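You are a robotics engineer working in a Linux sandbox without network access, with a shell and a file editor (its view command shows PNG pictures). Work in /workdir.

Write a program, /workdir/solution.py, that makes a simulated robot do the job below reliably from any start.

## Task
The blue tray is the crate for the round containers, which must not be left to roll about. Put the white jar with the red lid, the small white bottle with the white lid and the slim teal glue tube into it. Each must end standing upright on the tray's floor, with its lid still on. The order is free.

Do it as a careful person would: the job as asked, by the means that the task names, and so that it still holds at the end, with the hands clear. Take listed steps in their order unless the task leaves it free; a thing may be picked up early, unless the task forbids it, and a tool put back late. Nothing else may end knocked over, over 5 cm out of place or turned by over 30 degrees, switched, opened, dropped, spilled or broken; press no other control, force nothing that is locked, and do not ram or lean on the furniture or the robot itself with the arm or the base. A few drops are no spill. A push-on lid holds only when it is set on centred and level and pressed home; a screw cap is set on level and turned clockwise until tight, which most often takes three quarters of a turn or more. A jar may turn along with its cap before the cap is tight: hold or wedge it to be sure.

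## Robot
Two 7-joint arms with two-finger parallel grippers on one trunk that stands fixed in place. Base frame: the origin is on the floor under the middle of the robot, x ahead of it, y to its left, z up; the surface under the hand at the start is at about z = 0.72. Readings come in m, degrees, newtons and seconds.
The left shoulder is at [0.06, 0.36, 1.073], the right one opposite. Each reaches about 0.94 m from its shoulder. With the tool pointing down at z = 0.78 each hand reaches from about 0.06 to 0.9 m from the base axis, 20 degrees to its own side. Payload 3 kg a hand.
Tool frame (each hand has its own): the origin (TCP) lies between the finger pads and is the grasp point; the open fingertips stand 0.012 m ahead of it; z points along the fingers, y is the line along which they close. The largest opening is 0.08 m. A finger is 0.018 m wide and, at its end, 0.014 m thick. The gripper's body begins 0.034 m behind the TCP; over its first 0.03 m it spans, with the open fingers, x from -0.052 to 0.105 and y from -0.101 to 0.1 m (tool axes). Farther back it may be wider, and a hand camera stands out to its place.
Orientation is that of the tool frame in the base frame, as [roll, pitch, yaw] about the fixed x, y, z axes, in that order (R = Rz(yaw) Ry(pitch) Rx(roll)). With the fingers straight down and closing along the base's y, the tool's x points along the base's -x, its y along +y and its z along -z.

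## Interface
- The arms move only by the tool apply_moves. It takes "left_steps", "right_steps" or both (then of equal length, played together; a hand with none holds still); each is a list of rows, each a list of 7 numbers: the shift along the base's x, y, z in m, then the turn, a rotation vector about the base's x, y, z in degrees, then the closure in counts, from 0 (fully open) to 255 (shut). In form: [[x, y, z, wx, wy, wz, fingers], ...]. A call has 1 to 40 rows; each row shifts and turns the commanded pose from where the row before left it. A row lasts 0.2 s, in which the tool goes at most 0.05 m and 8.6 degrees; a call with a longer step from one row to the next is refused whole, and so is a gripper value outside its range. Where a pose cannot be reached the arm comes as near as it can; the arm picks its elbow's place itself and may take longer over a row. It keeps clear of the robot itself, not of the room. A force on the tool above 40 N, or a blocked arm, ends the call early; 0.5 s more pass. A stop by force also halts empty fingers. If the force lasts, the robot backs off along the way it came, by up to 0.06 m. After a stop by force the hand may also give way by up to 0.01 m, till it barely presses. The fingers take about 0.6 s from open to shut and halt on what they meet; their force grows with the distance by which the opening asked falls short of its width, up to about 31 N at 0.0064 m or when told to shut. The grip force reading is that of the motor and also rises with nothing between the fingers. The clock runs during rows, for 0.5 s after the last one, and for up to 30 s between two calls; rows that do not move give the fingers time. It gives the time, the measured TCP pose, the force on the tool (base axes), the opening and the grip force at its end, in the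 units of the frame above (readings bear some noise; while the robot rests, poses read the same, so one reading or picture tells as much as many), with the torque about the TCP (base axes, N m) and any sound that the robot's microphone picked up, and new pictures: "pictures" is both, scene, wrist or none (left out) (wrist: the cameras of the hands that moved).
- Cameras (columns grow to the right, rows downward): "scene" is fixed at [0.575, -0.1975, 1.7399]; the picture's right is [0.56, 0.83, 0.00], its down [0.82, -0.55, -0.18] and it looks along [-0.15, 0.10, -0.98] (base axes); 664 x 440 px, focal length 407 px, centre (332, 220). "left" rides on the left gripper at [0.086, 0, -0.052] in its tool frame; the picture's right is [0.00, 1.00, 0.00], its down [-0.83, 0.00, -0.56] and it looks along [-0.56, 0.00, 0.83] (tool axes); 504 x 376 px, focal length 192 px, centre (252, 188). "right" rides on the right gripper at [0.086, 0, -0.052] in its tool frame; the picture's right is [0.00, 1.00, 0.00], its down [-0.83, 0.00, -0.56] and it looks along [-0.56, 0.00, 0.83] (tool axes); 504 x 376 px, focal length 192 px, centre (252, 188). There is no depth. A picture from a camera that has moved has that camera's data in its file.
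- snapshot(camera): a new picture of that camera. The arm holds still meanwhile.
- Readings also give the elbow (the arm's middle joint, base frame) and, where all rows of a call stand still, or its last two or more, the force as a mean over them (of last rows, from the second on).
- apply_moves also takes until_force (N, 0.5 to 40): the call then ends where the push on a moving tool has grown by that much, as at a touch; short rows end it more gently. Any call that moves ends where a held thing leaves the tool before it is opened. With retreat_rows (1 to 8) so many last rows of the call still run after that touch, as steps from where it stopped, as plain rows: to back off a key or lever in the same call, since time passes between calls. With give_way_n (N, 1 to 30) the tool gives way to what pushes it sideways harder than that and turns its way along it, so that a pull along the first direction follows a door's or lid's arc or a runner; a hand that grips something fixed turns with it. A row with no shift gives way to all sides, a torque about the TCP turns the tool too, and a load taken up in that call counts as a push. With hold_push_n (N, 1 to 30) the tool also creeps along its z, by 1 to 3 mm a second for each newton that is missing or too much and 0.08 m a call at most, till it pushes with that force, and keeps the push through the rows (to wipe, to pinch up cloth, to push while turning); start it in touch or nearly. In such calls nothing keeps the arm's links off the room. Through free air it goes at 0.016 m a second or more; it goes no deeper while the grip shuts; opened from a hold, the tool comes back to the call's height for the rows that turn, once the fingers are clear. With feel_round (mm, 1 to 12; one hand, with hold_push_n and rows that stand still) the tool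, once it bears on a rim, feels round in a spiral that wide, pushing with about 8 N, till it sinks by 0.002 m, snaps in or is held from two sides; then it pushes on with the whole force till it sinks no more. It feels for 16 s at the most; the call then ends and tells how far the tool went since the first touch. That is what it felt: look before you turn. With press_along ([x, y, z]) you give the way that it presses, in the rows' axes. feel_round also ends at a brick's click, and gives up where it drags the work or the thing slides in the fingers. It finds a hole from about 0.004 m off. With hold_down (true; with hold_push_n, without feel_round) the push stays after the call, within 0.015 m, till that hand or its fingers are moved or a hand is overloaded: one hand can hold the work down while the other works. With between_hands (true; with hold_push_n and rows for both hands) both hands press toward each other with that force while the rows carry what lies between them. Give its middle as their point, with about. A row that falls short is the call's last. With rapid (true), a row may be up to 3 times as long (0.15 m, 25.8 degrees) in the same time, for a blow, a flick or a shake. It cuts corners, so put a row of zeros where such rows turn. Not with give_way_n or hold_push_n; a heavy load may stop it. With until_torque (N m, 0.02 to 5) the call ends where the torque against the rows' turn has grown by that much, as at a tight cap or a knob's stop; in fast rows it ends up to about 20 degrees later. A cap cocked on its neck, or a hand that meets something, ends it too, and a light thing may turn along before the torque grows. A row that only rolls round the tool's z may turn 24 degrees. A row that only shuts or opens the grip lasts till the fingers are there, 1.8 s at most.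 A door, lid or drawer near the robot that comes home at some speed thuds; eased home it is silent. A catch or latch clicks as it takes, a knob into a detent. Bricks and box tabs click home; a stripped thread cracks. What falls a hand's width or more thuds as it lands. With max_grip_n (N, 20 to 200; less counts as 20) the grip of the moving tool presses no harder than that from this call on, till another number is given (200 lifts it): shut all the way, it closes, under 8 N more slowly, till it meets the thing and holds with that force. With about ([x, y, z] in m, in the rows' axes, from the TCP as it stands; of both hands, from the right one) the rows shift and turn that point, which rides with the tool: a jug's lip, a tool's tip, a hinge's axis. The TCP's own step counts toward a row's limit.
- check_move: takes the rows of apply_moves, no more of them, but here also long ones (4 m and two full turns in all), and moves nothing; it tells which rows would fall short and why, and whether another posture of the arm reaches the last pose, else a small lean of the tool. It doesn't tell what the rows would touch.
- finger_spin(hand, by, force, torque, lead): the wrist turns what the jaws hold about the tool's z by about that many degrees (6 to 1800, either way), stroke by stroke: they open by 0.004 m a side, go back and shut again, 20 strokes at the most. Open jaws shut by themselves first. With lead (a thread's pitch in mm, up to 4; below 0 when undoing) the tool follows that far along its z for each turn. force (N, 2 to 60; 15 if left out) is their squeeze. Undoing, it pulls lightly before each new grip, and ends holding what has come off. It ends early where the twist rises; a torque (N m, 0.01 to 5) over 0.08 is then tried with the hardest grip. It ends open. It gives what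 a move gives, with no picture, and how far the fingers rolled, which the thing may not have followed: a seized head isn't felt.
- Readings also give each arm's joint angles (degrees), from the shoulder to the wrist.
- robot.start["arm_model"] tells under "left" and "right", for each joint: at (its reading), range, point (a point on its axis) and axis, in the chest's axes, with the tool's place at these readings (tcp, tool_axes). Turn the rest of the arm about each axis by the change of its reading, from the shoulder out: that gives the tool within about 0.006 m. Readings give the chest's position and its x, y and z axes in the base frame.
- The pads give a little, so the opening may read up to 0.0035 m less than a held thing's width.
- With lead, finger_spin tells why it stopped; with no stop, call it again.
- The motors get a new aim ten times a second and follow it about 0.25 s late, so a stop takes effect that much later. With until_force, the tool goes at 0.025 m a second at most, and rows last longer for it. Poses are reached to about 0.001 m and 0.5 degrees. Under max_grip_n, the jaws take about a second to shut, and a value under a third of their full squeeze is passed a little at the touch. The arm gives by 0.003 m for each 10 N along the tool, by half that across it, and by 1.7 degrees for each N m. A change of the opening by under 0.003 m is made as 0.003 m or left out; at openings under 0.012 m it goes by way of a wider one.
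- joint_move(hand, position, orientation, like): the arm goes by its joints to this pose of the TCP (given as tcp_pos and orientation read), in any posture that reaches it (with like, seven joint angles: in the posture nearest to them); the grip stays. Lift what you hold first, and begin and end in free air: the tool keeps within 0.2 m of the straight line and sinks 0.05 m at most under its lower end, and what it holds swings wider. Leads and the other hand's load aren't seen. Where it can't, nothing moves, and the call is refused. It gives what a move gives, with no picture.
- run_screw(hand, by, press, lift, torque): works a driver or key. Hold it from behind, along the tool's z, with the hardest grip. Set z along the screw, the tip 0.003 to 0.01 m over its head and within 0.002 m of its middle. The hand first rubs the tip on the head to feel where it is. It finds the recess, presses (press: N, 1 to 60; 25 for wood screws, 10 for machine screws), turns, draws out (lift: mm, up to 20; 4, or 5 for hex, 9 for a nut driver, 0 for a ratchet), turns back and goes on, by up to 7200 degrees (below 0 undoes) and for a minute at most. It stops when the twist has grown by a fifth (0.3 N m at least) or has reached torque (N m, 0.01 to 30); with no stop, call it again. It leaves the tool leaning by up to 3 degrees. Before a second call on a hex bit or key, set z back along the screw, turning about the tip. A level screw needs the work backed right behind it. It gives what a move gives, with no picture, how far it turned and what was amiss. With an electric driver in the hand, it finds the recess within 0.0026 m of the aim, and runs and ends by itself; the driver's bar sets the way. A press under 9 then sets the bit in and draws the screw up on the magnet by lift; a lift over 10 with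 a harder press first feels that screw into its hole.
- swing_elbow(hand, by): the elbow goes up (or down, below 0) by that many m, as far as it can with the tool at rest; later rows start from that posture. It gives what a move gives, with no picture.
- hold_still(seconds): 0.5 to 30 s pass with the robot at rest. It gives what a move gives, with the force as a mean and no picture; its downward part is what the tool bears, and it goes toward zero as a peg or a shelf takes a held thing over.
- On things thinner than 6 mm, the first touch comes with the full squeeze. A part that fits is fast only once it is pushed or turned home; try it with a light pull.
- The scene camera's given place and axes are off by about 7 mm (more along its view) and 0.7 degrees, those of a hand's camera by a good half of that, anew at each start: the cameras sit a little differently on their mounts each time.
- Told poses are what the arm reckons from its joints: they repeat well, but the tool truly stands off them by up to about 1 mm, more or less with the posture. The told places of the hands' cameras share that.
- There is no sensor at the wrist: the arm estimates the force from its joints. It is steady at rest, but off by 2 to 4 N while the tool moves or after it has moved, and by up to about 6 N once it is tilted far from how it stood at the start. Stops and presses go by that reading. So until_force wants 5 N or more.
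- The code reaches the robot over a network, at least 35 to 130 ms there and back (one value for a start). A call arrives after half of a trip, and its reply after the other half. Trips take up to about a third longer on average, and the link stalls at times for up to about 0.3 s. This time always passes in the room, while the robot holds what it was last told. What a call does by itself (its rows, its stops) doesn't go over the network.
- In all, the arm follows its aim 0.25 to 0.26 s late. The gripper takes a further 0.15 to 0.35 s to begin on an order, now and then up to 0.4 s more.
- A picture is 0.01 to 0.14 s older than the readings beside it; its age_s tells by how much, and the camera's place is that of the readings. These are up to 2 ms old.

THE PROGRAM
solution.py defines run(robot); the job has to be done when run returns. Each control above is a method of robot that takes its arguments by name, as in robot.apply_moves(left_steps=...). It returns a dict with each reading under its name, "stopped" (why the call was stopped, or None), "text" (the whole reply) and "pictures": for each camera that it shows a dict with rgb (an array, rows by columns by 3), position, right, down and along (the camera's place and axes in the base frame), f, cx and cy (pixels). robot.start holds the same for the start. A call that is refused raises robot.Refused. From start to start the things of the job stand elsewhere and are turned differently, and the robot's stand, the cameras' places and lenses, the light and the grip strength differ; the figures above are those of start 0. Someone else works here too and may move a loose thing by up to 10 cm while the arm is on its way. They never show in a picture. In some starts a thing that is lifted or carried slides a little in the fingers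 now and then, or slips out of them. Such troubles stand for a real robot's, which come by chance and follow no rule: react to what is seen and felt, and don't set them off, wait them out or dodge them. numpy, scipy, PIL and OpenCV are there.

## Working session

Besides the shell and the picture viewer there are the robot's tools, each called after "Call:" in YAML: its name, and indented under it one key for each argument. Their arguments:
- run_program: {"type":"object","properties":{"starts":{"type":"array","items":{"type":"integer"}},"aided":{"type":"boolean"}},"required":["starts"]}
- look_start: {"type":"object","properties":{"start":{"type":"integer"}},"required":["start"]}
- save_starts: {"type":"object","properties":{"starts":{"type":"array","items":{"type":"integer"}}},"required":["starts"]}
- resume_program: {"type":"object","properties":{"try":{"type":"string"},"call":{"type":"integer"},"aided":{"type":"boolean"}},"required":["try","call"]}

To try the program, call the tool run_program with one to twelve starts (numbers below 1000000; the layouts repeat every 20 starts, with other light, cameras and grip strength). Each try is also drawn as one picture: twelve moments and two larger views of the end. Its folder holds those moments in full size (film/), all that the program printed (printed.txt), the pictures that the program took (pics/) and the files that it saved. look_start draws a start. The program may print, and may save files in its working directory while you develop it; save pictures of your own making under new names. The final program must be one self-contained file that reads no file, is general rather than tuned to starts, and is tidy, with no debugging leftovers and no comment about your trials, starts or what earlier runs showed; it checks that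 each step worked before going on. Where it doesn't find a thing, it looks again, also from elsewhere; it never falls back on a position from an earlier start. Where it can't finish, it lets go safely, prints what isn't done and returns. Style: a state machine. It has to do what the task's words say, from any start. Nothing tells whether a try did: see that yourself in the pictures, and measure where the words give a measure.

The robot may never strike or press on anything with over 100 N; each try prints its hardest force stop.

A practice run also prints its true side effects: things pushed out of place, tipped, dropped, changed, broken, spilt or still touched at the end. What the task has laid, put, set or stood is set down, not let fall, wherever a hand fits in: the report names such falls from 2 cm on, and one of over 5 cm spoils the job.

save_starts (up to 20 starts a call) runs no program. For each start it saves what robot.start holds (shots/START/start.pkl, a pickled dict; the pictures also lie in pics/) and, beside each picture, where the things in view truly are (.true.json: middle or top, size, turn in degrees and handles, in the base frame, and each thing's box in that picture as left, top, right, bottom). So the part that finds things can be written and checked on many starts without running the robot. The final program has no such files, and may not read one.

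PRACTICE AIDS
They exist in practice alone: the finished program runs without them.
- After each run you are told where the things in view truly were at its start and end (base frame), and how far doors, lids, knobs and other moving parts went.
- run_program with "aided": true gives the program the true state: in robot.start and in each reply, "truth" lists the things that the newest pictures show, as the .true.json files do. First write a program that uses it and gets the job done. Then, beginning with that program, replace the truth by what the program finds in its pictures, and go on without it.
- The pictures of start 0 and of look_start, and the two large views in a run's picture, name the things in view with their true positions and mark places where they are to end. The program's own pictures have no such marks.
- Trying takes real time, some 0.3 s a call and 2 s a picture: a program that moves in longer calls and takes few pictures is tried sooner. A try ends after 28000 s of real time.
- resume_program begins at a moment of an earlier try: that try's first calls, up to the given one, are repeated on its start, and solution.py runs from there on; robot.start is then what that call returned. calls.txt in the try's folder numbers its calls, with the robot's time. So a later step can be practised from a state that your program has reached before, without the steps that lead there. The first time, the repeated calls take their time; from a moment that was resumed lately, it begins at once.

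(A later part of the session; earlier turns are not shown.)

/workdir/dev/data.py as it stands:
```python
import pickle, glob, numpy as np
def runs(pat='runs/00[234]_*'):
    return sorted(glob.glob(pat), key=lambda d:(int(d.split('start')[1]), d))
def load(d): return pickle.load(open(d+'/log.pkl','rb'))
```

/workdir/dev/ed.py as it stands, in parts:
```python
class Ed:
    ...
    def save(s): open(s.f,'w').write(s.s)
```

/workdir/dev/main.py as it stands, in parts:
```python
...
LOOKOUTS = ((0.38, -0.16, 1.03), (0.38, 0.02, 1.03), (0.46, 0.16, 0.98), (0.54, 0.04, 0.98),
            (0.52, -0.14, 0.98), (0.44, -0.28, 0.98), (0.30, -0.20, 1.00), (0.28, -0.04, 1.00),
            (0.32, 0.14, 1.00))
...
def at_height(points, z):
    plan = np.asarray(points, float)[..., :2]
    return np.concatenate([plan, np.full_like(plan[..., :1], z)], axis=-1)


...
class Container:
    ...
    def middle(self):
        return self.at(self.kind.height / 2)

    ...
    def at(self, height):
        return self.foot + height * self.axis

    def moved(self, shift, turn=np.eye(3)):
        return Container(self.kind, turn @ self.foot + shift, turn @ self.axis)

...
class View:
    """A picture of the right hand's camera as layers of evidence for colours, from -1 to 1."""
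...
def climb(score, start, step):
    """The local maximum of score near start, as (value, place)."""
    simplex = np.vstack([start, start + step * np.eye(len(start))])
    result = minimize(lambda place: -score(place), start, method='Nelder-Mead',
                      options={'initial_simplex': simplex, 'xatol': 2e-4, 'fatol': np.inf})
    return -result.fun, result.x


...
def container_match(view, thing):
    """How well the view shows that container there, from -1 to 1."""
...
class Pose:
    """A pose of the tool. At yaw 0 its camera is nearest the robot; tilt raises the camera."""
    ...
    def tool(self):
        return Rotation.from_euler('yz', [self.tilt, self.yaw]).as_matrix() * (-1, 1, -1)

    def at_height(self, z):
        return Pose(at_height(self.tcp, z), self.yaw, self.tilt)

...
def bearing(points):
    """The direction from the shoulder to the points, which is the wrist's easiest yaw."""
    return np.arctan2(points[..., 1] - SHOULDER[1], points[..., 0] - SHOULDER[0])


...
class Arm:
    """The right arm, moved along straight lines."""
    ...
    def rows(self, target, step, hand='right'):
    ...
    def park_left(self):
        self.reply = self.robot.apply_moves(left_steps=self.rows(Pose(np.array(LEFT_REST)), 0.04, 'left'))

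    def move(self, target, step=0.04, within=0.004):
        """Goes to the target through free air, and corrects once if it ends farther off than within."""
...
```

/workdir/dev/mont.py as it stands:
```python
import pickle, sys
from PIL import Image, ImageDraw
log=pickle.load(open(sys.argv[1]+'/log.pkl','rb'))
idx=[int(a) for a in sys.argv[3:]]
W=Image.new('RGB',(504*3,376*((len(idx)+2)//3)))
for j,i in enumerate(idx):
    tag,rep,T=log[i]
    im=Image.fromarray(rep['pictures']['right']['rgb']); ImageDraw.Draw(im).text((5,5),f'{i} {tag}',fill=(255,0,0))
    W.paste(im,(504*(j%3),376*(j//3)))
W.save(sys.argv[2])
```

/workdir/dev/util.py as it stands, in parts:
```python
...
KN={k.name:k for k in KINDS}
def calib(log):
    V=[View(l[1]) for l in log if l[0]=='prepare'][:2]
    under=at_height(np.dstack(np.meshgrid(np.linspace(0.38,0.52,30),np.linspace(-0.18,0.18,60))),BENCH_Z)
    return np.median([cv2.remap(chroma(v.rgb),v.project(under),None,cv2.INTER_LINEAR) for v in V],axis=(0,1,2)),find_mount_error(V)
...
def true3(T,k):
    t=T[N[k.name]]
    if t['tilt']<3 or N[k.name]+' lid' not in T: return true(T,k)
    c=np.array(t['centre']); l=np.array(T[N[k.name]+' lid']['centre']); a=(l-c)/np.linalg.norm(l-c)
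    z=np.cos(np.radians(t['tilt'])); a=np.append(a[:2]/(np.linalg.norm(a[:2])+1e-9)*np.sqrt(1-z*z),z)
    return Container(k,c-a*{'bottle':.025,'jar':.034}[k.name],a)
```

Call:
run_program:
  starts: [46,47,48,49,50,51,52,53]
  aided: true

```text
start 46: the program ran to its end; ended at 249 s after 141 calls; force stops 0; side effects: none; picture: runs/010_start46/film.png
truly, at the start (base frame, m): bead pot middle [0.481, 0.137, 0.754], turned -90.0 degrees; sorting tray top [0.769, -0.175, 0.724], turned -73.0 degrees; pill bottle middle [0.481, -0.013, 0.745], turned -90.0 degrees; glue stick middle [0.448, -0.248, 0.768], turned 66.0 degrees; clip box middle [0.655, 0.228, 0.733], turned -10.0 degrees; long toy block middle [0.68, 0.31, 0.735], turned -65.0 degrees; bead pot lid middle [0.481, 0.137, 0.785], turned -90.0 degrees; kitchen scale middle [0.75, 0.085, 0.729], turned -90.0 degrees; kitchen scale tare button middle [0.664, 0.03, 0.739], slid to -0.0 (shut 0.0, open 0.002); checker board middle [0.825, 0.3, 0.725], turned -86.0 degrees; pill bottle lid middle [0.481, -0.013, 0.767], turned -90.0 degrees; SCAN button middle [0.972, 0.23, 0.771], slid to -0.0 (shut 0.0, open 0.002); CAL button middle [0.972, 0.18, 0.771], slid to -0.0 (shut 0.0, open 0.002); CLR button middle [0.972, 0.13, 0.771], slid to -0.0 (shut 0.0, open 0.002); sorting tray middle [0.769, -0.175, 0.74], turned -73.0 degrees
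truly, at the end (base frame, m): bead pot middle [0.813, -0.161, 0.758], turned -89.0 degrees; sorting tray top [0.769, -0.175, 0.724], turned -73.0 degrees; pill bottle middle [0.702, -0.199, 0.749], turned -65.0 degrees; glue stick middle [0.739, -0.148, 0.772], turned 89.0 degrees; pill bottle lid middle [0.702, -0.199, 0.771], turned -65.0 degrees
truly, parts that move: kitchen scale tare button slides from 0 (shut) to 2 (open) mm: -0 at the start, -0 to -0 on the way, -0 at the end; SCAN button slides from 0 (shut) to 2 (open) mm: -0 at the start, -0 to -0 on the way, -0 at the end; CAL button slides from 0 (shut) to 2 (open) mm: -0 at the start, -0 to -0 on the way, -0 at the end; CLR button slides from 0 (shut) to 2 (open) mm: -0 at the start, -0 to -0 on the way, -0 at the end; console power switch turns from -22 (shut) to 22 (open) degrees: -22 at the start, -22 to -22 on the way, -22 at the end
carry was interrupted: the bottle has left the fingers
Not done: the bottle was not seen standing in the tray.

start 47: the program ran to its end; ended at 285 s after 151 calls; force stops 0; side effects: none; picture: runs/010_start47/film.png
truly, at the start (base frame, m): bead pot middle [0.481, 0.187, 0.754], turned -90.0 degrees; sorting tray top [0.805, -0.129, 0.724], turned -95.0 degrees; pill bottle middle [0.481, 0.037, 0.745], turned -90.0 degrees; glue stick middle [0.386, -0.167, 0.768], turned -124.0 degrees; bead pot lid middle [0.481, 0.187, 0.785], turned -90.0 degrees; pill bottle lid middle [0.481, 0.037, 0.767], turned -90.0 degrees; kitchen scale tare button middle [0.664, 0.08, 0.739], slid to -0.0 (shut 0.0, open 0.002); clip box middle [0.655, 0.278, 0.733], turned -10.0 degrees; kitchen scale middle [0.75, 0.135, 0.729], turned -90.0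 degrees; long toy block middle [0.68, 0.36, 0.735], turned -65.0 degrees; sorting tray middle [0.805, -0.129, 0.74], turned -95.0 degrees
truly, at the end (base frame, m): bead pot middle [0.815, -0.143, 0.758], turned -48.0 degrees; sorting tray top [0.805, -0.129, 0.724], turned -95.0 degrees; pill bottle middle [0.739, -0.119, 0.749], turned -150.0 degrees; glue stick middle [0.719, -0.178, 0.772], turned -84.0 degrees
truly, parts that move: kitchen scale tare button slides from 0 (shut) to 2 (open) mm: -0 at the start, -0 to -0 on the way, -0 at the end; console power switch turns from -22 (shut) to 22 (open) degrees: -22 at the start, -22 to -22 on the way, -22 at the end; CLR button slides from 0 (shut) to 2 (open) mm: -0 at the start, -0 to -0 on the way, -0 at the end; CAL button slides from 0 (shut) to 2 (open) mm: -0 at the start, -0 to -0 on the way, -0 at the end; SCAN button slides from 0 (shut) to 2 (open) mm: -0 at the start, -0 to -0 on the way, -0 at the end
carry was interrupted: the jar has left the fingers
lift was interrupted: stopped in row 4 (right hand): the held thing left the tool; the commanded pose is now the measured one
Done: all three containers stand in the tray.

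start 48: the program ran to its end; ended at 616 s after 343 calls; force stops 0; side effects: pill bottle tipped; picture: runs/010_start48/film.png
truly, at the start (base frame, m): bead pot middle [0.431, 0.087, 0.754], turned -90.0 degrees; sorting tray top [0.685, -0.205, 0.724], turned -89.0 degrees; pill bottle middle [0.431, -0.063, 0.745], turned -90.0 degrees; glue stick middle [0.384, -0.045, 0.768], turned 158.0 degrees; bead pot lid middle [0.431, 0.087, 0.785], turned -90.0 degrees; pill bottle lid middle [0.431, -0.063, 0.767], turned -90.0 degrees; kitchen scale tare button middle [0.614, -0.02, 0.739], slid to -0.0 (shut 0.0, open 0.002); clip box middle [0.605, 0.178, 0.733], turned -10.0 degrees; sorting tray middle [0.685, -0.205, 0.74], turned -89.0 degrees; kitchen scale middle [0.7, 0.035, 0.729], turned -90.0 degrees; long toy block middle [0.63, 0.26, 0.735], turned -65.0 degrees; checker board middle [0.775, 0.25, 0.725], turned -86.0 degrees; camera console plug middle [0.943, -0.235, 0.786], turned -90.0 degrees
truly, at the end (base frame, m): bead pot middle [0.74, -0.213, 0.758], turned -71.0 degrees; sorting tray top [0.685, -0.205, 0.724], turned -89.0 degrees; pill bottle middle [0.401, 0.101, 0.738], turned -160.0 degrees; glue stick middle [0.69, -0.159, 0.772], turned 140.0 degrees; bead pot lid middle [0.74, -0.213, 0.789], turned -71.0 degrees; sorting tray middle [0.685, -0.205, 0.74], turned -89.0 degrees
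truly, parts that move: kitchen scale tare button slides from 0 (shut) to 2 (open) mm: -0 at the start, -0 to -0 on the way, -0 at the end; console power switch turns from -22 (shut) to 22 (open) degrees: -22 at the start, -22 to -22 on the way, -22 at the end; CLR button slides from 0 (shut) to 2 (open) mm: -0 at the start, -0 to -0 on the way, -0 at the end; CAL button slides from 0 (shut) to 2 (open) mm: -0 at the start, -0 to -0 on the way, -0 at the end; SCAN button slides from 0 (shut) to 2 (open) mm: -0 at the start, -0 to -0 on the way, -0 at the end
carry was interrupted: the bottle has left the fingers
grasp was interrupted: the bottle is not between the fingers
grasp was interrupted: the bottle is not between the fingers
grasp was interrupted: the bottle is not between the fingers
grasp was interrupted: the bottle is not between the fingers
Not done: the bottle was not seen standing in the tray.

start 49: the program ran to its end; ended at 633 s after 371 calls; force stops 0; side effects: pill bottle tipped; picture: runs/010_start49/film.png
truly, at the start (base frame, m): bead pot middle [0.431, 0.137, 0.754], turned -90.0 degrees; sorting tray top [0.592, -0.169, 0.724], turned 95.0 degrees; pill bottle middle [0.431, -0.013, 0.745], turned -90.0 degrees; glue stick middle [0.417, -0.066, 0.768], turned 66.0 degrees; bead pot lid middle [0.431, 0.137, 0.785], turned -90.0 degrees; sorting tray middle [0.592, -0.169, 0.74], turned 95.0 degrees; clip box middle [0.605, 0.228, 0.733], turned -10.0 degrees; pill bottle lid middle [0.431, -0.013, 0.767], turned -90.0 degrees; kitchen scale tare button middle [0.614, 0.03, 0.739], slid to -0.0 (shut 0.0, open 0.002); long toy block middle [0.63, 0.31, 0.735], turned -65.0 degrees; kitchen scale middle [0.7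, 0.085, 0.729], turned -90.0 degrees; camera console plug middle [0.943, -0.185, 0.786], turned -90.0 degrees; checker board middle [0.775, 0.3, 0.725], turned -86.0 degrees
truly, at the end (base frame, m): bead pot middle [0.65, -0.171, 0.758], turned -94.0 degrees; sorting tray top [0.592, -0.169, 0.724], turned 95.0 degrees; pill bottle middle [0.399, 0.155, 0.738], turned 175.0 degrees; glue stick middle [0.6, -0.118, 0.772], turned 94.0 degrees; bead pot lid middle [0.65, -0.171, 0.789], turned -94.0 degrees; sorting tray middle [0.592, -0.169, 0.74], turned 95.0 degrees
truly, parts that move: kitchen scale tare button slides from 0 (shut) to 2 (open) mm: -0 at the start, -0 to -0 on the way, -0 at the end; console power switch turns from -22 (shut) to 22 (open) degrees: -22 at the start, -22 to -22 on the way, -22 at the end; CLR button slides from 0 (shut) to 2 (open) mm: -0 at the start, -0 to -0 on the way, -0 at the end; CAL button slides from 0 (shut) to 2 (open) mm: -0 at the start, -0 to -0 on the way, -0 at the end
carry was interrupted: the bottle has left the fingers
grasp was interrupted: the bottle is not between the fingers
Not done: the bottle was not seen standing in the tray.

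start 50: the program ran to its end; ended at 473 s after 279 calls; force stops 0; side effects: none; picture: runs/010_start50/film.png
truly, at the start (base frame, m): bead pot middle [0.431, 0.137, 0.754], turned -90.0 degrees; sorting tray top [0.596, -0.153, 0.724], turned -172.0 degrees; pill bottle middle [0.431, -0.013, 0.745], turned -90.0 degrees; glue stick middle [0.39, -0.148, 0.768], turned -37.0 degrees; bead pot lid middle [0.431, 0.137, 0.785], turned -90.0 degrees; clip box middle [0.605, 0.228, 0.733], turned -10.0 degrees; pill bottle lid middle [0.431, -0.013, 0.767], turned -90.0 degrees; kitchen scale tare button middle [0.614, 0.03, 0.739], slid to -0.0 (shut 0.0, open 0.002); sorting tray middle [0.596, -0.153, 0.74], turned -172.0 degrees; long toy block middle [0.63, 0.31, 0.735], turned -65.0 degrees; kitchen scale middle [0.7, 0.085, 0.729], turned -90.0 degrees; checker board middle [0.775, 0.3, 0.725], turned -86.0 degrees
truly, at the end (base frame, m): bead pot middle [0.629, -0.114, 0.758], turned -101.0 degrees; sorting tray top [0.596, -0.153, 0.724], turned -172.0 degrees; pill bottle middle [0.567, -0.2, 0.749], turned -33.0 degrees; glue stick middle [0.543, -0.106, 0.772], turned -42.0 degrees; pill bottle lid middle [0.567, -0.2, 0.771], turned -33.0 degrees; bead pot lid middle [0.629, -0.114, 0.789], turned -101.0 degrees; sorting tray middle [0.596, -0.153, 0.74], turned -172.0 degrees
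truly, parts that move: kitchen scale tare button slides from 0 (shut) to 2 (open) mm: -0 at the start, -0 to -0 on the way, -0 at the end; CLR button slides from 0 (shut) to 2 (open) mm: -0 at the start, -0 to -0 on the way, -0 at the end; CAL button slides from 0 (shut) to 2 (open) mm: -0 at the start, -0 to -0 on the way, -0 at the end; console power switch turns from -22 (shut) to 22 (open) degrees: -22 at the start, -22 to -22 on the way, -22 at the end
carry was interrupted: the glue tube has left the fingers
carry was interrupted: stopped in row 16 (right hand): the held thing left the tool; the commanded pose is now the measured one
carry was interrupted: stopped in row 3 (right hand): the held thing left the tool; the commanded pose is now the measured one
lift was interrupted: stopped in row 5 (right hand): the held thing left the tool; the commanded pose is now the measured one
set_down was interrupted: the glue tube has left the fingers
Done: all three containers stand in the tray.

start 51: the program ran to its end; ended at 234 s after 136 calls; force stops 0; side effects: none; picture: runs/010_start51/film.png
truly, at the start (base frame, m): bead pot middle [0.381, 0.137, 0.754], turned -90.0 degrees; sorting tray top [0.704, -0.193, 0.724], turned 4.0 degrees; pill bottle middle [0.381, -0.013, 0.745], turned -90.0 degrees; glue stick middle [0.377, -0.069, 0.768], turned -168.0 degrees; kitchen scale tare button middle [0.564, 0.03, 0.739], slid to -0.0 (shut 0.0, open 0.002); kitchen scale middle [0.65, 0.085, 0.729], turned -90.0 degrees; clip box middle [0.555, 0.228, 0.733], turned -10.0 degrees; bead pot lid middle [0.381, 0.137, 0.785], turned -90.0 degrees; long toy block middle [0.58, 0.31, 0.735], turned -65.0 degrees; pill bottle lid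 middle [0.381, -0.013, 0.767], turned -90.0 degrees; sorting tray middle [0.704, -0.193, 0.74], turned 4.0 degrees; checker board middle [0.725, 0.3, 0.725], turned -86.0 degrees; CLR button middle [0.872, 0.13, 0.771], slid to -0.0 (shut 0.0, open 0.002); CAL button middle [0.872, 0.18, 0.771], slid to -0.0 (shut 0.0, open 0.002); SCAN button middle [0.872, 0.23, 0.771], slid to -0.0 (shut 0.0, open 0.002); camera console plug middle [0.893, -0.185, 0.786], turned -90.0 degrees
truly, at the end (base frame, m): bead pot middle [0.697, -0.247, 0.758], turned 3.0 degrees; sorting tray top [0.704, -0.193, 0.724], turned 4.0 degrees; pill bottle middle [0.656, -0.17, 0.749], turned -129.0 degrees; glue stick middle [0.736, -0.127, 0.772], turned 128.0 degrees; bead pot lid middle [0.697, -0.247, 0.789], turned 3.0 degrees; pill bottle lid middle [0.656, -0.17, 0.771], turned -129.0 degrees
truly, parts that move: kitchen scale tare button slides from 0 (shut) to 2 (open) mm: -0 at the start, -0 to -0 on the way, -0 at the end; CLR button slides from 0 (shut) to 2 (open) mm: -0 at the start, -0 to -0 on the way, -0 at the end; CAL button slides from 0 (shut) to 2 (open) mm: -0 at the start, -0 to -0 on the way, -0 at the end; SCAN button slides from 0 (shut) to 2 (open) mm: -0 at the start, -0 to -0 on the way, -0 at the end; console power switch turns from -22 (shut) to 22 (open) degrees: -22 at the start, -22 to -22 on the way, -22 at the end
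carry was interrupted: the bottle has left the fingers
Done: all three containers stand in the tray.

start 52: the program ran to its end; ended at 238 s after 127 calls; force stops 0; side effects: none; picture: runs/010_start52/film.png
truly, at the start (base frame, m): bead pot middle [0.431, 0.137, 0.754], turned -90.0 degrees; sorting tray top [0.735, -0.187, 0.724], turned -175.0 degrees; pill bottle middle [0.431, -0.013, 0.745], turned -90.0 degrees; glue stick middle [0.39, -0.217, 0.768], turned -85.0 degrees; bead pot lid middle [0.431, 0.137, 0.785], turned -90.0 degrees; clip box middle [0.605, 0.228, 0.733], turned -10.0 degrees; pill bottle lid middle [0.431, -0.013, 0.767], turned -90.0 degrees; kitchen scale tare button middle [0.614, 0.03, 0.739], slid to -0.0 (shut 0.0, open 0.002); long toy block middle [0.63, 0.31, 0.735], turned -65.0 degrees; kitchen scale middle [0.7, 0.085, 0.729], turned -90.0 degrees; checker board middle [0.775, 0.3, 0.725], turned -86.0 degrees; sorting tray middle [0.735, -0.187, 0.74], turned -175.0 degrees
truly, at the end (base frame, m): bead pot middle [0.71, -0.226, 0.758], turned -56.0 degrees; sorting tray top [0.735, -0.187, 0.724], turned -175.0 degrees; pill bottle middle [0.765, -0.164, 0.749], turned -143.0 degrees; glue stick middle [0.689, -0.128, 0.772], turned -135.0 degrees; bead pot lid middle [0.71, -0.226, 0.789], turned -56.0 degrees
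truly, parts that move: kitchen scale tare button slides from 0 (shut) to 2 (open) mm: -0 at the start, -0 to -0 on the way, -0 at the end; CLR button slides from 0 (shut) to 2 (open) mm: -0 at the start, -0 to -0 on the way, -0 at the end; CAL button slides from 0 (shut) to 2 (open) mm: -0 at the start, -0 to -0 on the way, -0 at the end; console power switch turns from -22 (shut) to 22 (open) degrees: -22 at the start, -22 to -22 on the way, -22 at the end; SCAN button slides from 0 (shut) to 2 (open) mm: -0 at the start, -0 to -0 on the way, -0 at the end
carry was interrupted: the jar has left the fingers
Done: all three containers stand in the tray.

start 53: the program ran to its end; ended at 238 s after 131 calls; force stops 0; side effects: none; picture: runs/010_start53/film.png
truly, at the start (base frame, m): bead pot middle [0.431, 0.187, 0.754], turned -90.0 degrees; sorting tray top [0.616, -0.116, 0.724], turned -177.0 degrees; pill bottle middle [0.431, 0.037, 0.745], turned -90.0 degrees; glue stick middle [0.321, 0.039, 0.768], turned 62.0 degrees; bead pot lid middle [0.431, 0.187, 0.785], turned -90.0 degrees; clip box middle [0.605, 0.278, 0.733], turned -10.0 degrees; pill bottle lid middle [0.431, 0.037, 0.767], turned -90.0 degrees; kitchen scale tare button middle [0.614, 0.08, 0.739], slid to -0.0 (shut 0.0, open 0.002); long toy block middle [0.63, 0.36, 0.735], turned -65.0 degrees; sorting tray middle [0.616, -0.116, 0.74], turned -177.0 degrees; kitchen scale middle [0.7, 0.135, 0.729], turned -90.0 degrees; checker board middle [0.775, 0.35, 0.725], turned -86.0 degrees; camera console plug middle [0.943, -0.135, 0.786], turned -90.0 degrees
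truly, at the end (base frame, m): bead pot middle [0.644, -0.081, 0.758], turned -77.0 degrees; sorting tray top [0.616, -0.116, 0.724], turned -177.0 degrees; pill bottle middle [0.618, -0.187, 0.749], turned 13.0 degrees; glue stick middle [0.565, -0.05, 0.772], turned 45.0 degrees; pill bottle lid middle [0.618, -0.187, 0.771], turned 13.0 degrees; bead pot lid middle [0.644, -0.081, 0.789], turned -77.0 degrees; sorting tray middle [0.616, -0.116, 0.74], turned -177.0 degrees
truly, parts that move: kitchen scale tare button slides from 0 (shut) to 2 (open) mm: -0 at the start, -0 to -0 on the way, -0 at the end; console power switch turns from -22 (shut) to 22 (open) degrees: -22 at the start, -22 to -22 on the way, -22 at the end; CLR button slides from 0 (shut) to 2 (open) mm: -0 at the start, -0 to -0 on the way, -0 at the end; CAL button slides from 0 (shut) to 2 (open) mm: -0 at the start, -0 to -0 on the way, -0 at the end
carry was interrupted: the bottle has left the fingers
Done: all three containers stand in the tray.
```

```bash
cd /workdir && cat > dev/br.sh <<'EOF'
python dev/brief.py "$@" | sed 's/, /,/g; s/0\././g' | awk '/^==/{delete s} {k=$0; gsub(/#[0-9]+/,"",k); sub(/\| seen.*/,"",k); if(!(k in s)) print; s[k]=1}' | cut -c1-230
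EOF
sh dev/br.sh runs/010_start46 runs/010_start48 runs/010_start49 runs/010_start50
```

```text
== runs/010_start46
   PREP SURV
   #6 bead[.481,.137,.754] glue[.448,-.248,.768] pill[.481,-.013,.745] | seen bot(.72,[.48,-.01],'up')jar(.76,[.48,.14],'up')glu(.68,[.45,-.25],'up')
   PLAN APPR:jar#6 GRAS LIFT CARR SET_ RELE SURV
   #15 bead[.813,-.161,.758] glue[.448,-.248,.768] pill[.481,-.013,.745] | seen jar(.87,[.81,-.16],'up')bot(.72,[.48,-.01],'up')glu(.68,[.45,-.25],'up')
   PLAN APPR:bot#15 GRAS LIFT !!staged drop bottle 0 CARR !!the bottle has left the fingers RECO SURV
   #24 bead[.813,-.161,.758] glue[.448,-.248,.768] pill[.49,-.014,.745] | seen jar(.87,[.81,-.16],'up')bot(.73,[.49,-.01],-180)glu(.68,[.45,-.25],'up')
   PLAN APPR:bot#24 PLAN APPR:bot#26 GRAS LIFT CARR SET_ RELE SURV
   #35 bead[.813,-.161,.758] glue[.448,-.248,.768] pill[.702,-.199,.749] | seen jar(.87,[.81,-.16],'up')bot(.83,[.7,-.2],-180)glu(.68,[.45,-.25],'up')
   PLAN APPR:glu#35 GRAS LIFT CARR SET_ RELE SURV
   #44 bead[.813,-.161,.758] glue[.739,-.148,.772] pill[.702,-.199,.749] | seen jar(.81,[.81,-.16],'up')glu(.88,[.74,-.15],'up')bot(.83,[.7,-.2],-180)
   PLAN FINI
== runs/010_start48
   PREP SURV
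   #6 bead[.431,.087,.754] glue[.384,-.045,.768] pill[.431,-.063,.745] | seen glu(.68,[.38,-.05],'up')bot(.69,[.43,-.06],'up')jar(.76,[.43,.09],'up')
   PLAN APPR:jar#6 GRAS LIFT CARR SET_ RELE SURV
   #15 bead[.74,-.213,.758] glue[.384,-.045,.768] pill[.431,-.063,.745] | seen jar(.85,[.74,-.21],'up')glu(.67,[.38,-.05],'up')bot(.7,[.43,-.06],'up')
   PLAN APPR:glu#15 GRAS LIFT CARR SET_ RELE SURV
   #24 bead[.74,-.213,.758] glue[.69,-.159,.772] pill[.431,-.063,.745] | seen jar(.85,[.74,-.21],'up')glu(.88,[.69,-.16],'up')bot(.69,[.43,-.06],'up')
   PLAN APPR:bot#24 GRAS LIFT !!staged drop bottle 0 CARR !!the bottle has left the fingers RECO SURV
   #33 bead[.74,-.213,.758] glue[.69,-.159,.772] pill[.398,-.066,.738]/95 | seen jar(.85,[.74,-.21],'up')glu(.88,[.69,-.16],'up')bot(.78,[.42,-.07],178)
   PLAN APPR:bot#33 GRAS !!the bottle is not between the fingers RECO SURV
   PLAN APPR:bot#40 GRAS LIFT CARR SET_ RELE SURV
   #49 bead[.74,-.213,.758] glue[.69,-.159,.772] pill[.397,.092,.738]/93 | seen jar(.85,[.74,-.21],'up')glu(.88,[.69,-.16],'up')bot(.79,[.4,.07],110)
   #58 bead[.74,-.213,.758] glue[.69,-.159,.772] pill[.396,.097,.738]/93 | seen jar(.85,[.74,-.21],'up')glu(.88,[.69,-.16],'up')bot(.8,[.4,.07],110)
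   #88 bead[.74,-.213,.758] glue[.69,-.159,.772] pill[.399,.098,.738]/95 | seen jar(.85,[.74,-.21],'up')glu(.89,[.69,-.16],'up')bot(.79,[.41,.08],111)
   #97 bead[.74,-.213,.758] glue[.69,-.159,.772] pill[.401,.1,.738]/94 | seen jar(.85,[.74,-.21],'up')glu(.88,[.69,-.16],'up')bot(.8,[.4,.08],105)
   #106 bead[.74,-.213,.758] glue[.69,-.159,.772] pill[.401,.101,.738]/94 | seen jar(.85,[.74,-.21],'up')glu(.89,[.69,-.16],'up')bot(.79,[.41,.08],110)
   PLAN FINI
== runs/010_start49
   PREP SURV
   #6 bead[.431,.137,.754] glue[.417,-.066,.768] pill[.431,-.013,.745] | seen glu(.7,[.42,-.07],'up')bot(.69,[.43,-.01],'up')jar(.79,[.43,.14],'up')
   PLAN APPR:jar#6 GRAS LIFT CARR SET_ RELE SURV
   #15 bead[.65,-.171,.758] glue[.417,-.066,.768] pill[.431,-.013,.745] | seen jar(.83,[.65,-.17],'up')glu(.7,[.42,-.07],'up')bot(.71,[.43,-.01],'up')
   PLAN APPR:glu#15 GRAS LIFT CARR SET_ RELE SURV
   #24 bead[.65,-.171,.758] glue[.6,-.118,.772] pill[.431,-.013,.745] | seen jar(.83,[.65,-.17],'up')glu(.87,[.6,-.12],'up')bot(.72,[.43,-.01],'up')
   PLAN APPR:bot#24 GRAS LIFT !!staged drop bottle 0 CARR !!the bottle has left the fingers RECO SURV
   #33 bead[.65,-.171,.758] glue[.6,-.118,.772] pill[.417,.016,.738]/95 | seen jar(.83,[.65,-.17],'up')glu(.87,[.6,-.12],'up')bot(.61,[.43,-.0],112)
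   PLAN APPR:bot#33 GRAS LIFT CARR SET_ RELE SURV
   #42 bead[.65,-.171,.758] glue[.6,-.118,.772] pill[.399,.156,.738]/94 | seen jar(.82,[.65,-.17],'up')glu(.87,[.6,-.12],'up')bot(.7,[.41,.14],111)
   #51 bead[.65,-.171,.758] glue[.6,-.118,.772] pill[.393,.154,.738]/95 | seen jar(.82,[.65,-.17],'up')glu(.87,[.6,-.12],'up')bot(.69,[.4,.14],110)
   #60 bead[.65,-.171,.758] glue[.6,-.118,.772] pill[.398,.154,.738]/95 | seen jar(.83,[.65,-.17],'up')glu(.88,[.6,-.12],'up')bot(.7,[.41,.14],116)
   #69 bead[.65,-.171,.758] glue[.6,-.118,.772] pill[.387,.151,.738]/95 | seen jar(.83,[.65,-.17],'up')glu(.88,[.6,-.12],'up')bot(.7,[.4,.13],111)
   PLAN APPR:bot#69 GRAS !!the bottle is not between the fingers RECO SURV
   #85 bead[.65,-.171,.758] glue[.6,-.118,.772] pill[.405,.158,.738]/95 | seen jar(.83,[.65,-.17],'up')glu(.87,[.6,-.12],'up')bot(.68,[.41,.14],112)
   #94 bead[.65,-.171,.758] glue[.6,-.118,.772] pill[.393,.153,.738]/95 | seen jar(.83,[.65,-.17],'up')glu(.87,[.6,-.12],'up')bot(.7,[.4,.13],112)
   #103 bead[.65,-.171,.758] glue[.6,-.118,.772] pill[.388,.151,.738]/95 | seen jar(.82,[.65,-.17],'up')glu(.87,[.6,-.12],'up')bot(.7,[.4,.13],113)
   #112 bead[.65,-.171,.758] glue[.6,-.118,.772] pill[.399,.155,.738]/95 | seen jar(.83,[.65,-.17],'up')glu(.87,[.6,-.12],'up')bot(.7,[.41,.14],114)
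   PLAN FINI
== runs/010_start50
   PREP SURV
   #6 bead[.431,.137,.754] glue[.39,-.148,.768] pill[.431,-.013,.745] | seen glu(.75,[.39,-.15],'up')bot(.72,[.43,-.01],'up')jar(.8,[.43,.14],'up')
   PLAN APPR:jar#6 GRAS LIFT CARR SET_ RELE SURV
   #15 bead[.629,-.114,.758] glue[.39,-.148,.768] pill[.431,-.013,.745] | seen jar(.83,[.63,-.11],'up')glu(.74,[.39,-.15],'up')bot(.76,[.43,-.01],'up')
   PLAN APPR:bot#15 GRAS LIFT CARR SET_ RELE SURV
   #26 bead[.629,-.114,.758] glue[.39,-.148,.768] pill[.567,-.2,.749] | seen jar(.83,[.63,-.11],'up')glu(.75,[.39,-.15],'up')bot(.85,[.57,-.2],'up')
   PLAN APPR:glu#26 GRAS LIFT !!staged drop glue tube 0 CARR !!the glue tube has left the fingers RECO SURV
   #36 bead[.629,-.114,.758] glue[.415,-.148,.733]/90 pill[.567,-.2,.749] | seen jar(.83,[.63,-.12],'up')glu(.72,[.52,-.14],-176)bot(.85,[.57,-.2],'up')
   PLAN APPR:glu#36 PLAN APPR:glu#38 GRAS LIFT CARR !!stopped in row 16 (right hand): the h RECO SURV
   #46 bead[.629,-.114,.758] glue[.367,-.206,.733]/90 pill[.567,-.2,.749] | seen jar(.83,[.63,-.12],'up')glu(.84,[.37,-.26],99)bot(.86,[.57,-.2],'up')
   PLAN APPR:glu#46 GRAS LIFT CARR !!stopped in row 3 (right hand): the he RECO SURV
   #54 bead[.629,-.114,.758] glue[.374,-.242,.732]/90 pill[.567,-.2,.749] | seen jar(.83,[.63,-.11],'up')glu(.81,[.38,-.29],101)bot(.85,[.57,-.2],'up')
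   PLAN APPR:glu#54 GRAS LIFT !!stopped in row 5 (right hand): the he RECO SURV
   #61 bead[.629,-.114,.758] glue[.361,-.247,.732]/90 pill[.567,-.2,.749] | seen jar(.83,[.63,-.12],'up')glu(.81,[.37,-.3],100)bot(.86,[.57,-.2],'up')
   PLAN APPR:glu#61 GRAS LIFT CARR SET_ !!the glue tube has left the fingers RECO SURV
   #71 bead[.629,-.114,.758] glue[.332,-.161,.733]/90 pill[.567,-.2,.749] | seen jar(.83,[.63,-.11],'up')glu(.84,[.36,-.21],122)bot(.86,[.57,-.2],'up')
   PLAN APPR:glu#71 GRAS LIFT CARR SET_ RELE SURV
   #80 bead[.629,-.114,.758] glue[.362,-.21,.768] pill[.567,-.2,.749] | seen jar(.83,[.63,-.11],'up')glu(.74,[.36,-.21],'up')bot(.85,[.57,-.2],'up')
   #87 bead[.629,-.114,.758] glue[.543,-.106,.772] pill[.567,-.2,.749] | seen jar(.83,[.63,-.12],'up')glu(.89,[.54,-.11],'up')bot(.85,[.57,-.2],'up')
   FINI
```

```bash
cd /workdir && cat > dev/seg.py <<'EOF'
import sys,re
d,a,b,key=sys.argv[1],int(sys.argv[2]),int(sys.argv[3]),sys.argv[4]; n=-1
for l in open(d+'/out.txt'):
    m=re.search(r'#(\d+)',l)
    if m: n=int(m[1])
    if a<=n<=b:
        if 'truth' in l: print('      T',[x[1:] for x in eval(l.split('truth')[1]) if x[0]==key])
        elif 'contain' in l and {'pill':'bottle','glue':'glue','bead':'jar'}[key] not in l: pass
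        else: print(re.sub(r'array|apply |\(right hand\)|the force on the tool.*| F \[.*?\]','',l.rstrip()).replace(', ',',').replace('0.0','.0')[:130].strip())
EOF
python dev/seg.py runs/010_start49 44 47 pill; python dev/seg.py runs/010_start50 39 41 glue; python dev/seg.py runs/010_start50 48 50 glue;  python dev/mont.py runs/010_start49 dev/a.png 45 46 47; python dev/mont.py runs/010_start50 dev/b.png 41 42 50; python - <<'EOF'
from PIL import Image
a=Image.open('/workdir/dev/a.png'); b=Image.open('/workdir/dev/b.png')
c=Image.new('RGB',(1512,752)); c.paste(a,(0,0)); c.paste(b,(0,376)); c.save('/workdir/dev/a.png')
EOF
```

```text
#44 1 t 241.4 [0.3959,0.1665,0.8084] [-179.9,0.3,-69.2] gap .0801
      T [([0.399, 0.156, 0.738], 94)]
contain bottle 0.65 (([0.4076,0.1314,0.7385]),([-0.31, 0.95, 0.  ]))
GRASP BOTTLE
2 t 243.3 [0.3959,0.1665,0.8084] [-179.9,0.3,-69.2] gap .0671
1 t 244.1 [0.398,0.1612,0.8085] [179.6,.0,-71.5] gap .0671
14 t 247.4 [0.3979,0.1606,0.7441] [-179.7,-0.1,-71.9] gap .0671
#45 1 t 248.2 [0.3979,0.1605,0.7443] [-179.7,-0.2,-71.9] gap .0671
      T [([0.399, 0.156, 0.738], 94)]
2 t 250.1 [0.3979,0.1605,0.7442] [-179.7,-0.2,-71.9] gap .0356
LIFT BOTTLE
4 t 251.7 [0.3977,0.1611,0.8186] [-179.7,-0.2,-72.0] gap .0356
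#46 1 t 252.6 [0.3977,0.1611,0.8184] [-179.7,-0.1,-72.0] gap .0356
      T [([0.399, 0.157, 0.813], 95)]
slide bottle 0.48 .001
CARRY BOTTLE
1 t 253.4 [0.3918,0.1561,0.8196] [179.6,.0,-69.9] gap .0356
#47 1 t 254.2 [0.3917,0.1563,0.8198] [179.6,.0,-69.9] gap .0356
      T [([0.393, 0.152, 0.814], 94)]
slide bottle 0.42 -.001
SET_DOWN BOTTLE
1 t 255.0 [0.3908,0.157,0.8199] [-18.0,0.3,-69.9] gap .0356
14 t 258.4 [0.3902,0.1576,0.7517] [-179.7,-0.2,-69.9] gap .0356
22 t 260.3 [0.3911,0.158,0.7442] [179.8,-0.4,-70.5] gap .0356 stopped in row 7 :
RELEASE BOTTLE
2 t 261.7 [0.3912,0.158,0.7441] [179.8,-0.4,-70.5] gap .0506
5 t 263.2 [0.3906,0.1578,0.7887] [179.8,-0.4,-70.5] gap .0506
5 t 264.8 [0.3904,0.1576,0.8906] [-179.7,-0.1,-7.0] gap .0506
2 t 266.2 [0.3904,0.1575,0.8906] [-179.7,-0.1,-7.0] gap .0796
SURVEY BOTTLE
3 t 267.4 [0.3906,0.1581,0.9594] [179.9,-0.3,-70.5] gap .0796
16 t 271.1 [0.5491,-0.1189,0.9602] [179.9,-0.1,-179.8] gap .0796
#39 1 t 194.3 [0.4215,-0.1468,0.9103] [-18.0,.0,-178.7] gap .08
      T [([0.415, -0.148, 0.733], 90)]
contain glue tube 0.83 (([ 0.3663,-0.1493, 0.7323]),([1.  ,.02,0.  ]))
3 t 196.1 [0.4224,-0.1478,0.8022] [179.8,.0,-179.1] gap .08
#40 1 t 196.9 [0.422,-0.1476,0.8021] [179.7,-0.1,-179.1] gap .08
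      T [([0.415, -0.148, 0.733], 90)]
contain glue tube 0.81 (([ 0.3676,-0.1504, 0.7323]),([1.  ,.04,0.  ]))
GRASP GLUE TUBE
2 t 199.8 [0.422,-0.1477,0.8021] [179.7,-0.1,-179.1] gap .055
1 t 200.7 [0.4239,-0.1483,0.8019] [-179.7,-0.1,-177.7] gap .055
13 t 203.8 [0.4239,-0.1485,0.737] [179.8,-0.1,-177.8] gap .055
#41 1 t 204.7 [0.4239,-0.1485,0.737] [179.8,-0.1,-177.8] gap .055
      T [([0.415, -0.148, 0.733], 90)]
2 t 206.1 [0.4241,-0.1485,0.7371] [179.7,0.3,-177.8] gap .0237
LIFT GLUE TUBE
4 t 207.5 [0.4234,-0.1487,0.8119] [-179.7,0.3,-177.8] gap .0237
#48 1 t 243.2 [0.366,-0.2022,0.8023] [-179.7,.0,99.1] gap .08
      T [([0.367, -0.206, 0.733], 90)]
contain glue tube 0.87 (([ 0.3735,-0.255 , 0.7323]),([-0.16, 0.99, 0.  ]))
GRASP GLUE TUBE
2 t 246.3 [0.366,-0.2022,0.8024] [-179.7,.0,99.1] gap .055
3 t 247.5 [0.3644,-0.1999,0.8021] [179.9,19.8,99.0] gap .055
13 t 250.7 [0.364,-0.1994,0.7366] [179.9,20.1,99.5] gap .055
#49 1 t 251.5 [0.3639,-0.1995,0.7368] [179.9,20.1,99.5] gap .055
      T [([0.367, -0.206, 0.733], 90)]
2 t 253.2 [0.3639,-0.1994,0.7368] [179.9,20.1,99.5] gap .0238
LIFT GLUE TUBE
6 t 255.0 [0.3639,-0.1994,0.8467] [18.0,20.1,99.5] gap .0238
#50 1 t 255.8 [0.3638,-0.1994,0.8466] [179.9,20.1,99.5] gap .0238
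      T [([0.365, -0.207, 0.842], 90)]
slide glue tube 0.71 .001
CARRY GLUE TUBE
13 t 256.9 [0.364,-0.2025,0.8563] [18.0,0.5,101.8] gap .0 stopped in row 3 : the held thing left the tool; the commanded pose
!! stopped in row 3 : the held thing left the tool; the commanded pose is now the measured one
RECOVER GLUE TUBE
2 t 257.9 [0.364,-0.2031,0.89] [18.0,0.5,101.7] gap .0
2 t 259.8 [0.3639,-0.2029,0.8901] [18.0,0.6,101.8] gap .08
SURVEY GLUE TUBE
3 t 260.9 [0.3638,-0.2035,0.9599] [18.0,0.5,101.8] gap .08
12 t 264.0 [0.555,-0.1042,0.9599] [179.9,-0.2,-179.6] gap .08
```

```bash
cd /workdir && cat > dev/slips.py <<'EOF'
import sys; sys.path.insert(0,'dev')
from data import *
N={'jar':'bead pot','glue tube':'glue stick','bottle':'pill bottle'}
for d in sorted(sum([glob.glob(p) for p in sys.argv[1:]],[])):
    log=load(d); out=[]; ref=None
    for i,(tag,rep,T) in enumerate(log):
        st=tag.split()[0]
        if st in('grasp','lift','carry','set_down'):
            k=tag[len(st)+1:]; t=T[N[k]]; off=np.array(t['centre'])-rep['right_tcp_pos']
            if st=='grasp': ref=off; t0=t['tilt']; continue
            if abs(rep['right_orientation'][1])<25 and rep['right_finger_gap']>.01:
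                if abs(off[2]-ref[2])>.0025 or abs(t['tilt']-t0)>6: out.append(f"{k[:3]}{'L' if t0>20 else ''} {st[:4]}#{i} {(ref[2]-off[2])*1000:.0f}mm t{t['tilt']}")
                ref=off; t0=t['tilt']
    n=open(d+'/out.txt').read().count('!! stopped')
    if out or n: print(d[5:],out,'outs',n)
EOF
python dev/slips.py 'runs/00[6789]*' 'runs/010*'
```

```text
006_start24 ['bot set_#32 1mm t8', 'bot set_#38 0mm t20'] outs 0
007_start25 ['glu lift#30 32mm t1'] outs 0
008_start39 [] outs 1
009_start42 ['glu lift#26 28mm t0', 'botL lift#174 75mm t94'] outs 0
009_start43 ['bot lift#29 8mm t1', 'botL lift#82 11mm t125'] outs 2
010_start47 ['glu lift#45 27mm t0'] outs 1
010_start50 ['glu lift#30 36mm t1'] outs 3
```

View /workdir/dev/a.png

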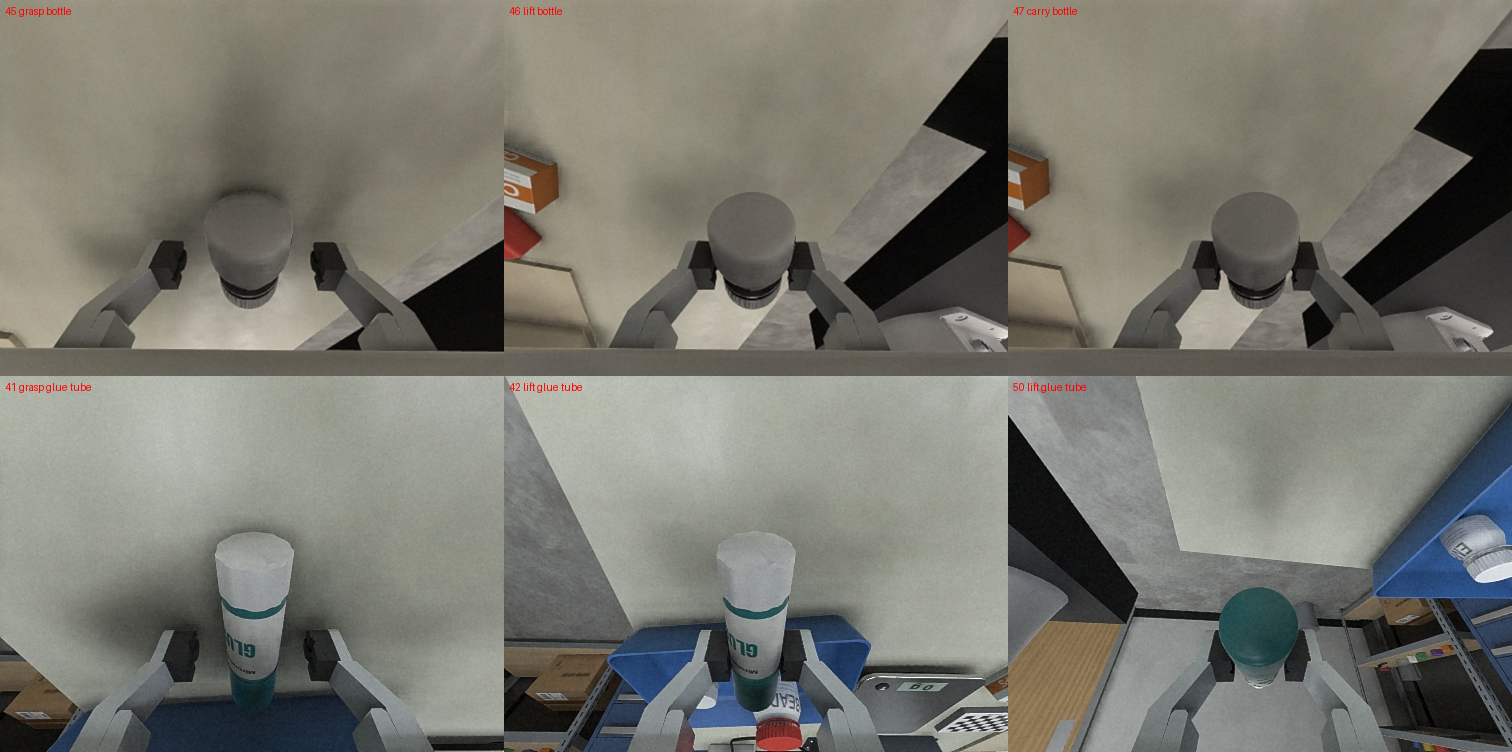

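```bash
cd /workdir && (cat dev/main.py; cat <<'EOF'

def run(robot):
    arm=Arm(robot); arm.park_left(); arm.move(Pose(np.array(LOOKOUTS[1])),within=.02)
    f=open('out.txt','w'); why=Counter()
    yaws=range(-120,181,20)
    print('yaws',list(yaws),file=f)
    for p in ((.32,-.22),(.35,-.05),(.4,.15),(.5,-.15),(.52,.05),(.55,.2),(.65,-.18),(.78,-.18)):
        s=''
        for t in (-40,-30,-20,50,60,70):
            s+=f' {t}:'
            for y in yaws:
                r=robot.check_move(right_steps=arm.rows(Pose(at_height(p,.75),np.radians(y),np.radians(t)),.1))['text']
                s+='.' if 'fall short' in r else 'X'
                if 'fall short' in r and p==(.4,.15) and y in(-60,-80) and t in(-30,60): why[str((y,t))+r[:420]]+=1
        print(p,round(float(np.degrees(bearing(np.array(p))))),s,file=f)
    for w in why: print(w,file=f)
    f.close()
EOF
) > solution.py
```

```text
(no output)
```

Call:
run_program:
  starts: [49]
  aided: true

```text
start 49: the program ran to its end; ended at 61 s after 770 calls; force stops 0; side effects: none; picture: runs/011_start49/film.png
truly, at the start (base frame, m): bead pot middle [0.431, 0.137, 0.754], turned -90.0 degrees; sorting tray top [0.592, -0.169, 0.724], turned 95.0 degrees; pill bottle middle [0.431, -0.013, 0.745], turned -90.0 degrees; glue stick middle [0.417, -0.066, 0.768], turned 66.0 degrees; bead pot lid middle [0.431, 0.137, 0.785], turned -90.0 degrees; sorting tray middle [0.592, -0.169, 0.74], turned 95.0 degrees; clip box middle [0.605, 0.228, 0.733], turned -10.0 degrees; pill bottle lid middle [0.431, -0.013, 0.767], turned -90.0 degrees; kitchen scale tare button middle [0.614, 0.03, 0.739], slid to -0.0 (shut 0.0, open 0.002); long toy block middle [0.63, 0.31, 0.735],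 turned -65.0 degrees; kitchen scale middle [0.7, 0.085, 0.729], turned -90.0 degrees; camera console plug middle [0.943, -0.185, 0.786], turned -90.0 degrees; checker board middle [0.775, 0.3, 0.725], turned -86.0 degrees
truly, at the end (base frame, m): bead pot middle [0.431, 0.137, 0.754], turned -90.0 degrees; sorting tray top [0.592, -0.169, 0.724], turned 95.0 degrees; pill bottle middle [0.431, -0.013, 0.745], turned -90.0 degrees; glue stick middle [0.417, -0.066, 0.768], turned 66.0 degrees; pill bottle lid middle [0.431, -0.013, 0.767], turned -90.0 degrees; bead pot lid middle [0.431, 0.137, 0.785], turned -90.0 degrees; kitchen scale tare button middle [0.614, 0.03, 0.739], slid to -0.0 (shut 0.0, open 0.002); sorting tray middle [0.592, -0.169, 0.74], turned 95.0 degrees; clip box middle [0.605, 0.228, 0.733], turned -10.0 degrees; kitchen scale middle [0.7, 0.085, 0.729], turned -90.0 degrees
truly, parts that move: kitchen scale tare button slides from 0 (shut) to 2 (open) mm: -0 at the start, -0 to -0 on the way, -0 at the end
```

```bash
cd /workdir && cat runs/011_start49/out.txt
```

```text
yaws [-120, -100, -80, -60, -40, -20, 0, 20, 40, 60, 80, 100, 120, 140, 160, 180]
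(0.32, -0.22) 28  -40:XXXXXXX..XXXXXXX -30:XXXXXXXXXXXXXXXX -20:XXXXXXXXXXXXXXXX 50:XXXXXXXXXXXXXXXX 60:XXXXXXXXXXXXXXXX 70:XXXXXXXXXXXXXXXX
(0.35, -0.05) 47  -40:.XXXXXXXXXXXXXXX -30:.XXXXXXXXXXXXXXX -20:.XXXXXXXXXXXXXXX 50:XXXXXXXXXXXXXXXX 60:XXXXXXXXXXXXXXXX 70:XXXXXXXXXXXXXXXX
(0.4, 0.15) 56  -40:..XXXXXXXXXXXXXX -30:..XXXXXXXXXXXXXX -20:..XXXXXXXXXXXXXX 50:XXXXXXXXX.XXXXXX 60:.XXXXXX....XXXXX 70:.XXXXXX.....XXXX
(0.5, -0.15) 26  -40:XXXXXXXXXXXXXXXX -30:XXXXXXXXXXXXXXXX -20:XXXXXXXXXXXXXXXX 50:XXXXXXXXXXXXXXXX 60:XXXXXXXXXXXXXXXX 70:XXXXXXXXXXXXXXXX
(0.52, 0.05) 42  -40:..XXXXXXXXXXXXXX -30:.XXXXXXXXXXXXXXX -20:.XXXXXXXXXXXXXXX 50:XXXXXXXX.XXXXXXX 60:XXXXXXX....XXXXX 70:XXXXXX.....XXXXX
(0.55, 0.2) 49  -40:....XXXXXXXXXX.. -30:...XXXXXXXXXXXX. -20:..XXXXXXXXXXXXXX 50:XXXXX........XXX 60:XXXXX........XXX 70:XXXX..........XX
(0.65, -0.18) 17  -40:XXXXXXXXXXXXXXXX -30:XXXXXXXXXXXXXXXX -20:XXXXXXXXXXXXXXXX 50:XXXXXXX.XXXXXXXX 60:XXXXX....XXXXXXX 70:XXXXX.....XXXXXX
(0.78, -0.18) 14  -40:..XXXXXXXXXXX... -30:.XXXXXXXXXXXX... -20:.XXXXXXXXXXXXX.. 50:XXX........XXXXX 60:XXX........XXXXX 70:XXX.........XXXX
```

```bash
cd /workdir && cat > dev/t9.py <<'EOF'
exec(open('dev/util.py').read())
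import glob
from multiprocessing import Pool
k=KN['bottle']
def one(d):
    log=load(d); c=calib(log); R=[]
    for i,(tag,rep,T) in enumerate(log):
        if tag.split()[0] in('survey','approach') and log[i-1][0]==tag and T['pill bottle']['tilt'] in (0,180) and T['pill bottle']['centre'][2]<.76 and i<60:
            t=true3(T,k); V=[View(log[j][1],*c) for j in (i-1,i)]
            if min(container_match(v,t) for v in V)<.4: continue
            f=Container(k,t.at(k.height),-t.axis); up=T['pill bottle']['tilt']==0
            ms=[climb(lambda s:np.mean([container_match(v,x.moved(at_height(s,0))) for v in V]),np.zeros(2),.003)[0] for x in (t,f)]
            R.append((up,np.linalg.norm(V[1].origin-t.middle),(ms[1]-ms[0])*(1 if up else -1),t.middle[2]>.749))
    return R
R=np.array(sum(Pool(8).map(one,sorted(sum([glob.glob(p) for p in sys.argv[1:]],[]))),[]),float)
for lo,hi in ((0,.17),(.17,.25),(.25,.32),(.32,.4),(.4,1)):
    for up in (1,0):
        a=R[(R[:,0]==up)&(R[:,1]>lo)&(R[:,1]<=hi)]
        if len(a): print(lo,hi,'up' if up else 'inv',len(a),np.percentile(a[:,2],[0,50,90,100]).round(3),a[:,1].mean().round(3))
EOF
OMP_NUM_THREADS=1 python dev/t9.py 'runs/00[789]*' 'runs/010*'
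```

```text
0 0.17 up 45 [-0.015 -0.009 -0.002  0.077] 0.148
0 0.17 inv 1 [0.047 0.047 0.047 0.047] 0.152
0.17 0.25 up 21 [-0.027 -0.009  0.007  0.048] 0.22
0.17 0.25 inv 1 [0.05 0.05 0.05 0.05] 0.225
0.25 0.32 up 67 [-0.042  0.003  0.029  0.059] 0.291
0.25 0.32 inv 1 [0.121 0.121 0.121 0.121] 0.297
0.32 0.4 up 111 [-0.027  0.024  0.062  0.068] 0.365
0.32 0.4 inv 4 [0.037 0.047 0.061 0.064] 0.372
0.4 1 up 86 [-0.036 -0.009  0.006  0.019] 0.522
0.4 1 inv 4 [0.033 0.04  0.045 0.046] 0.455
```

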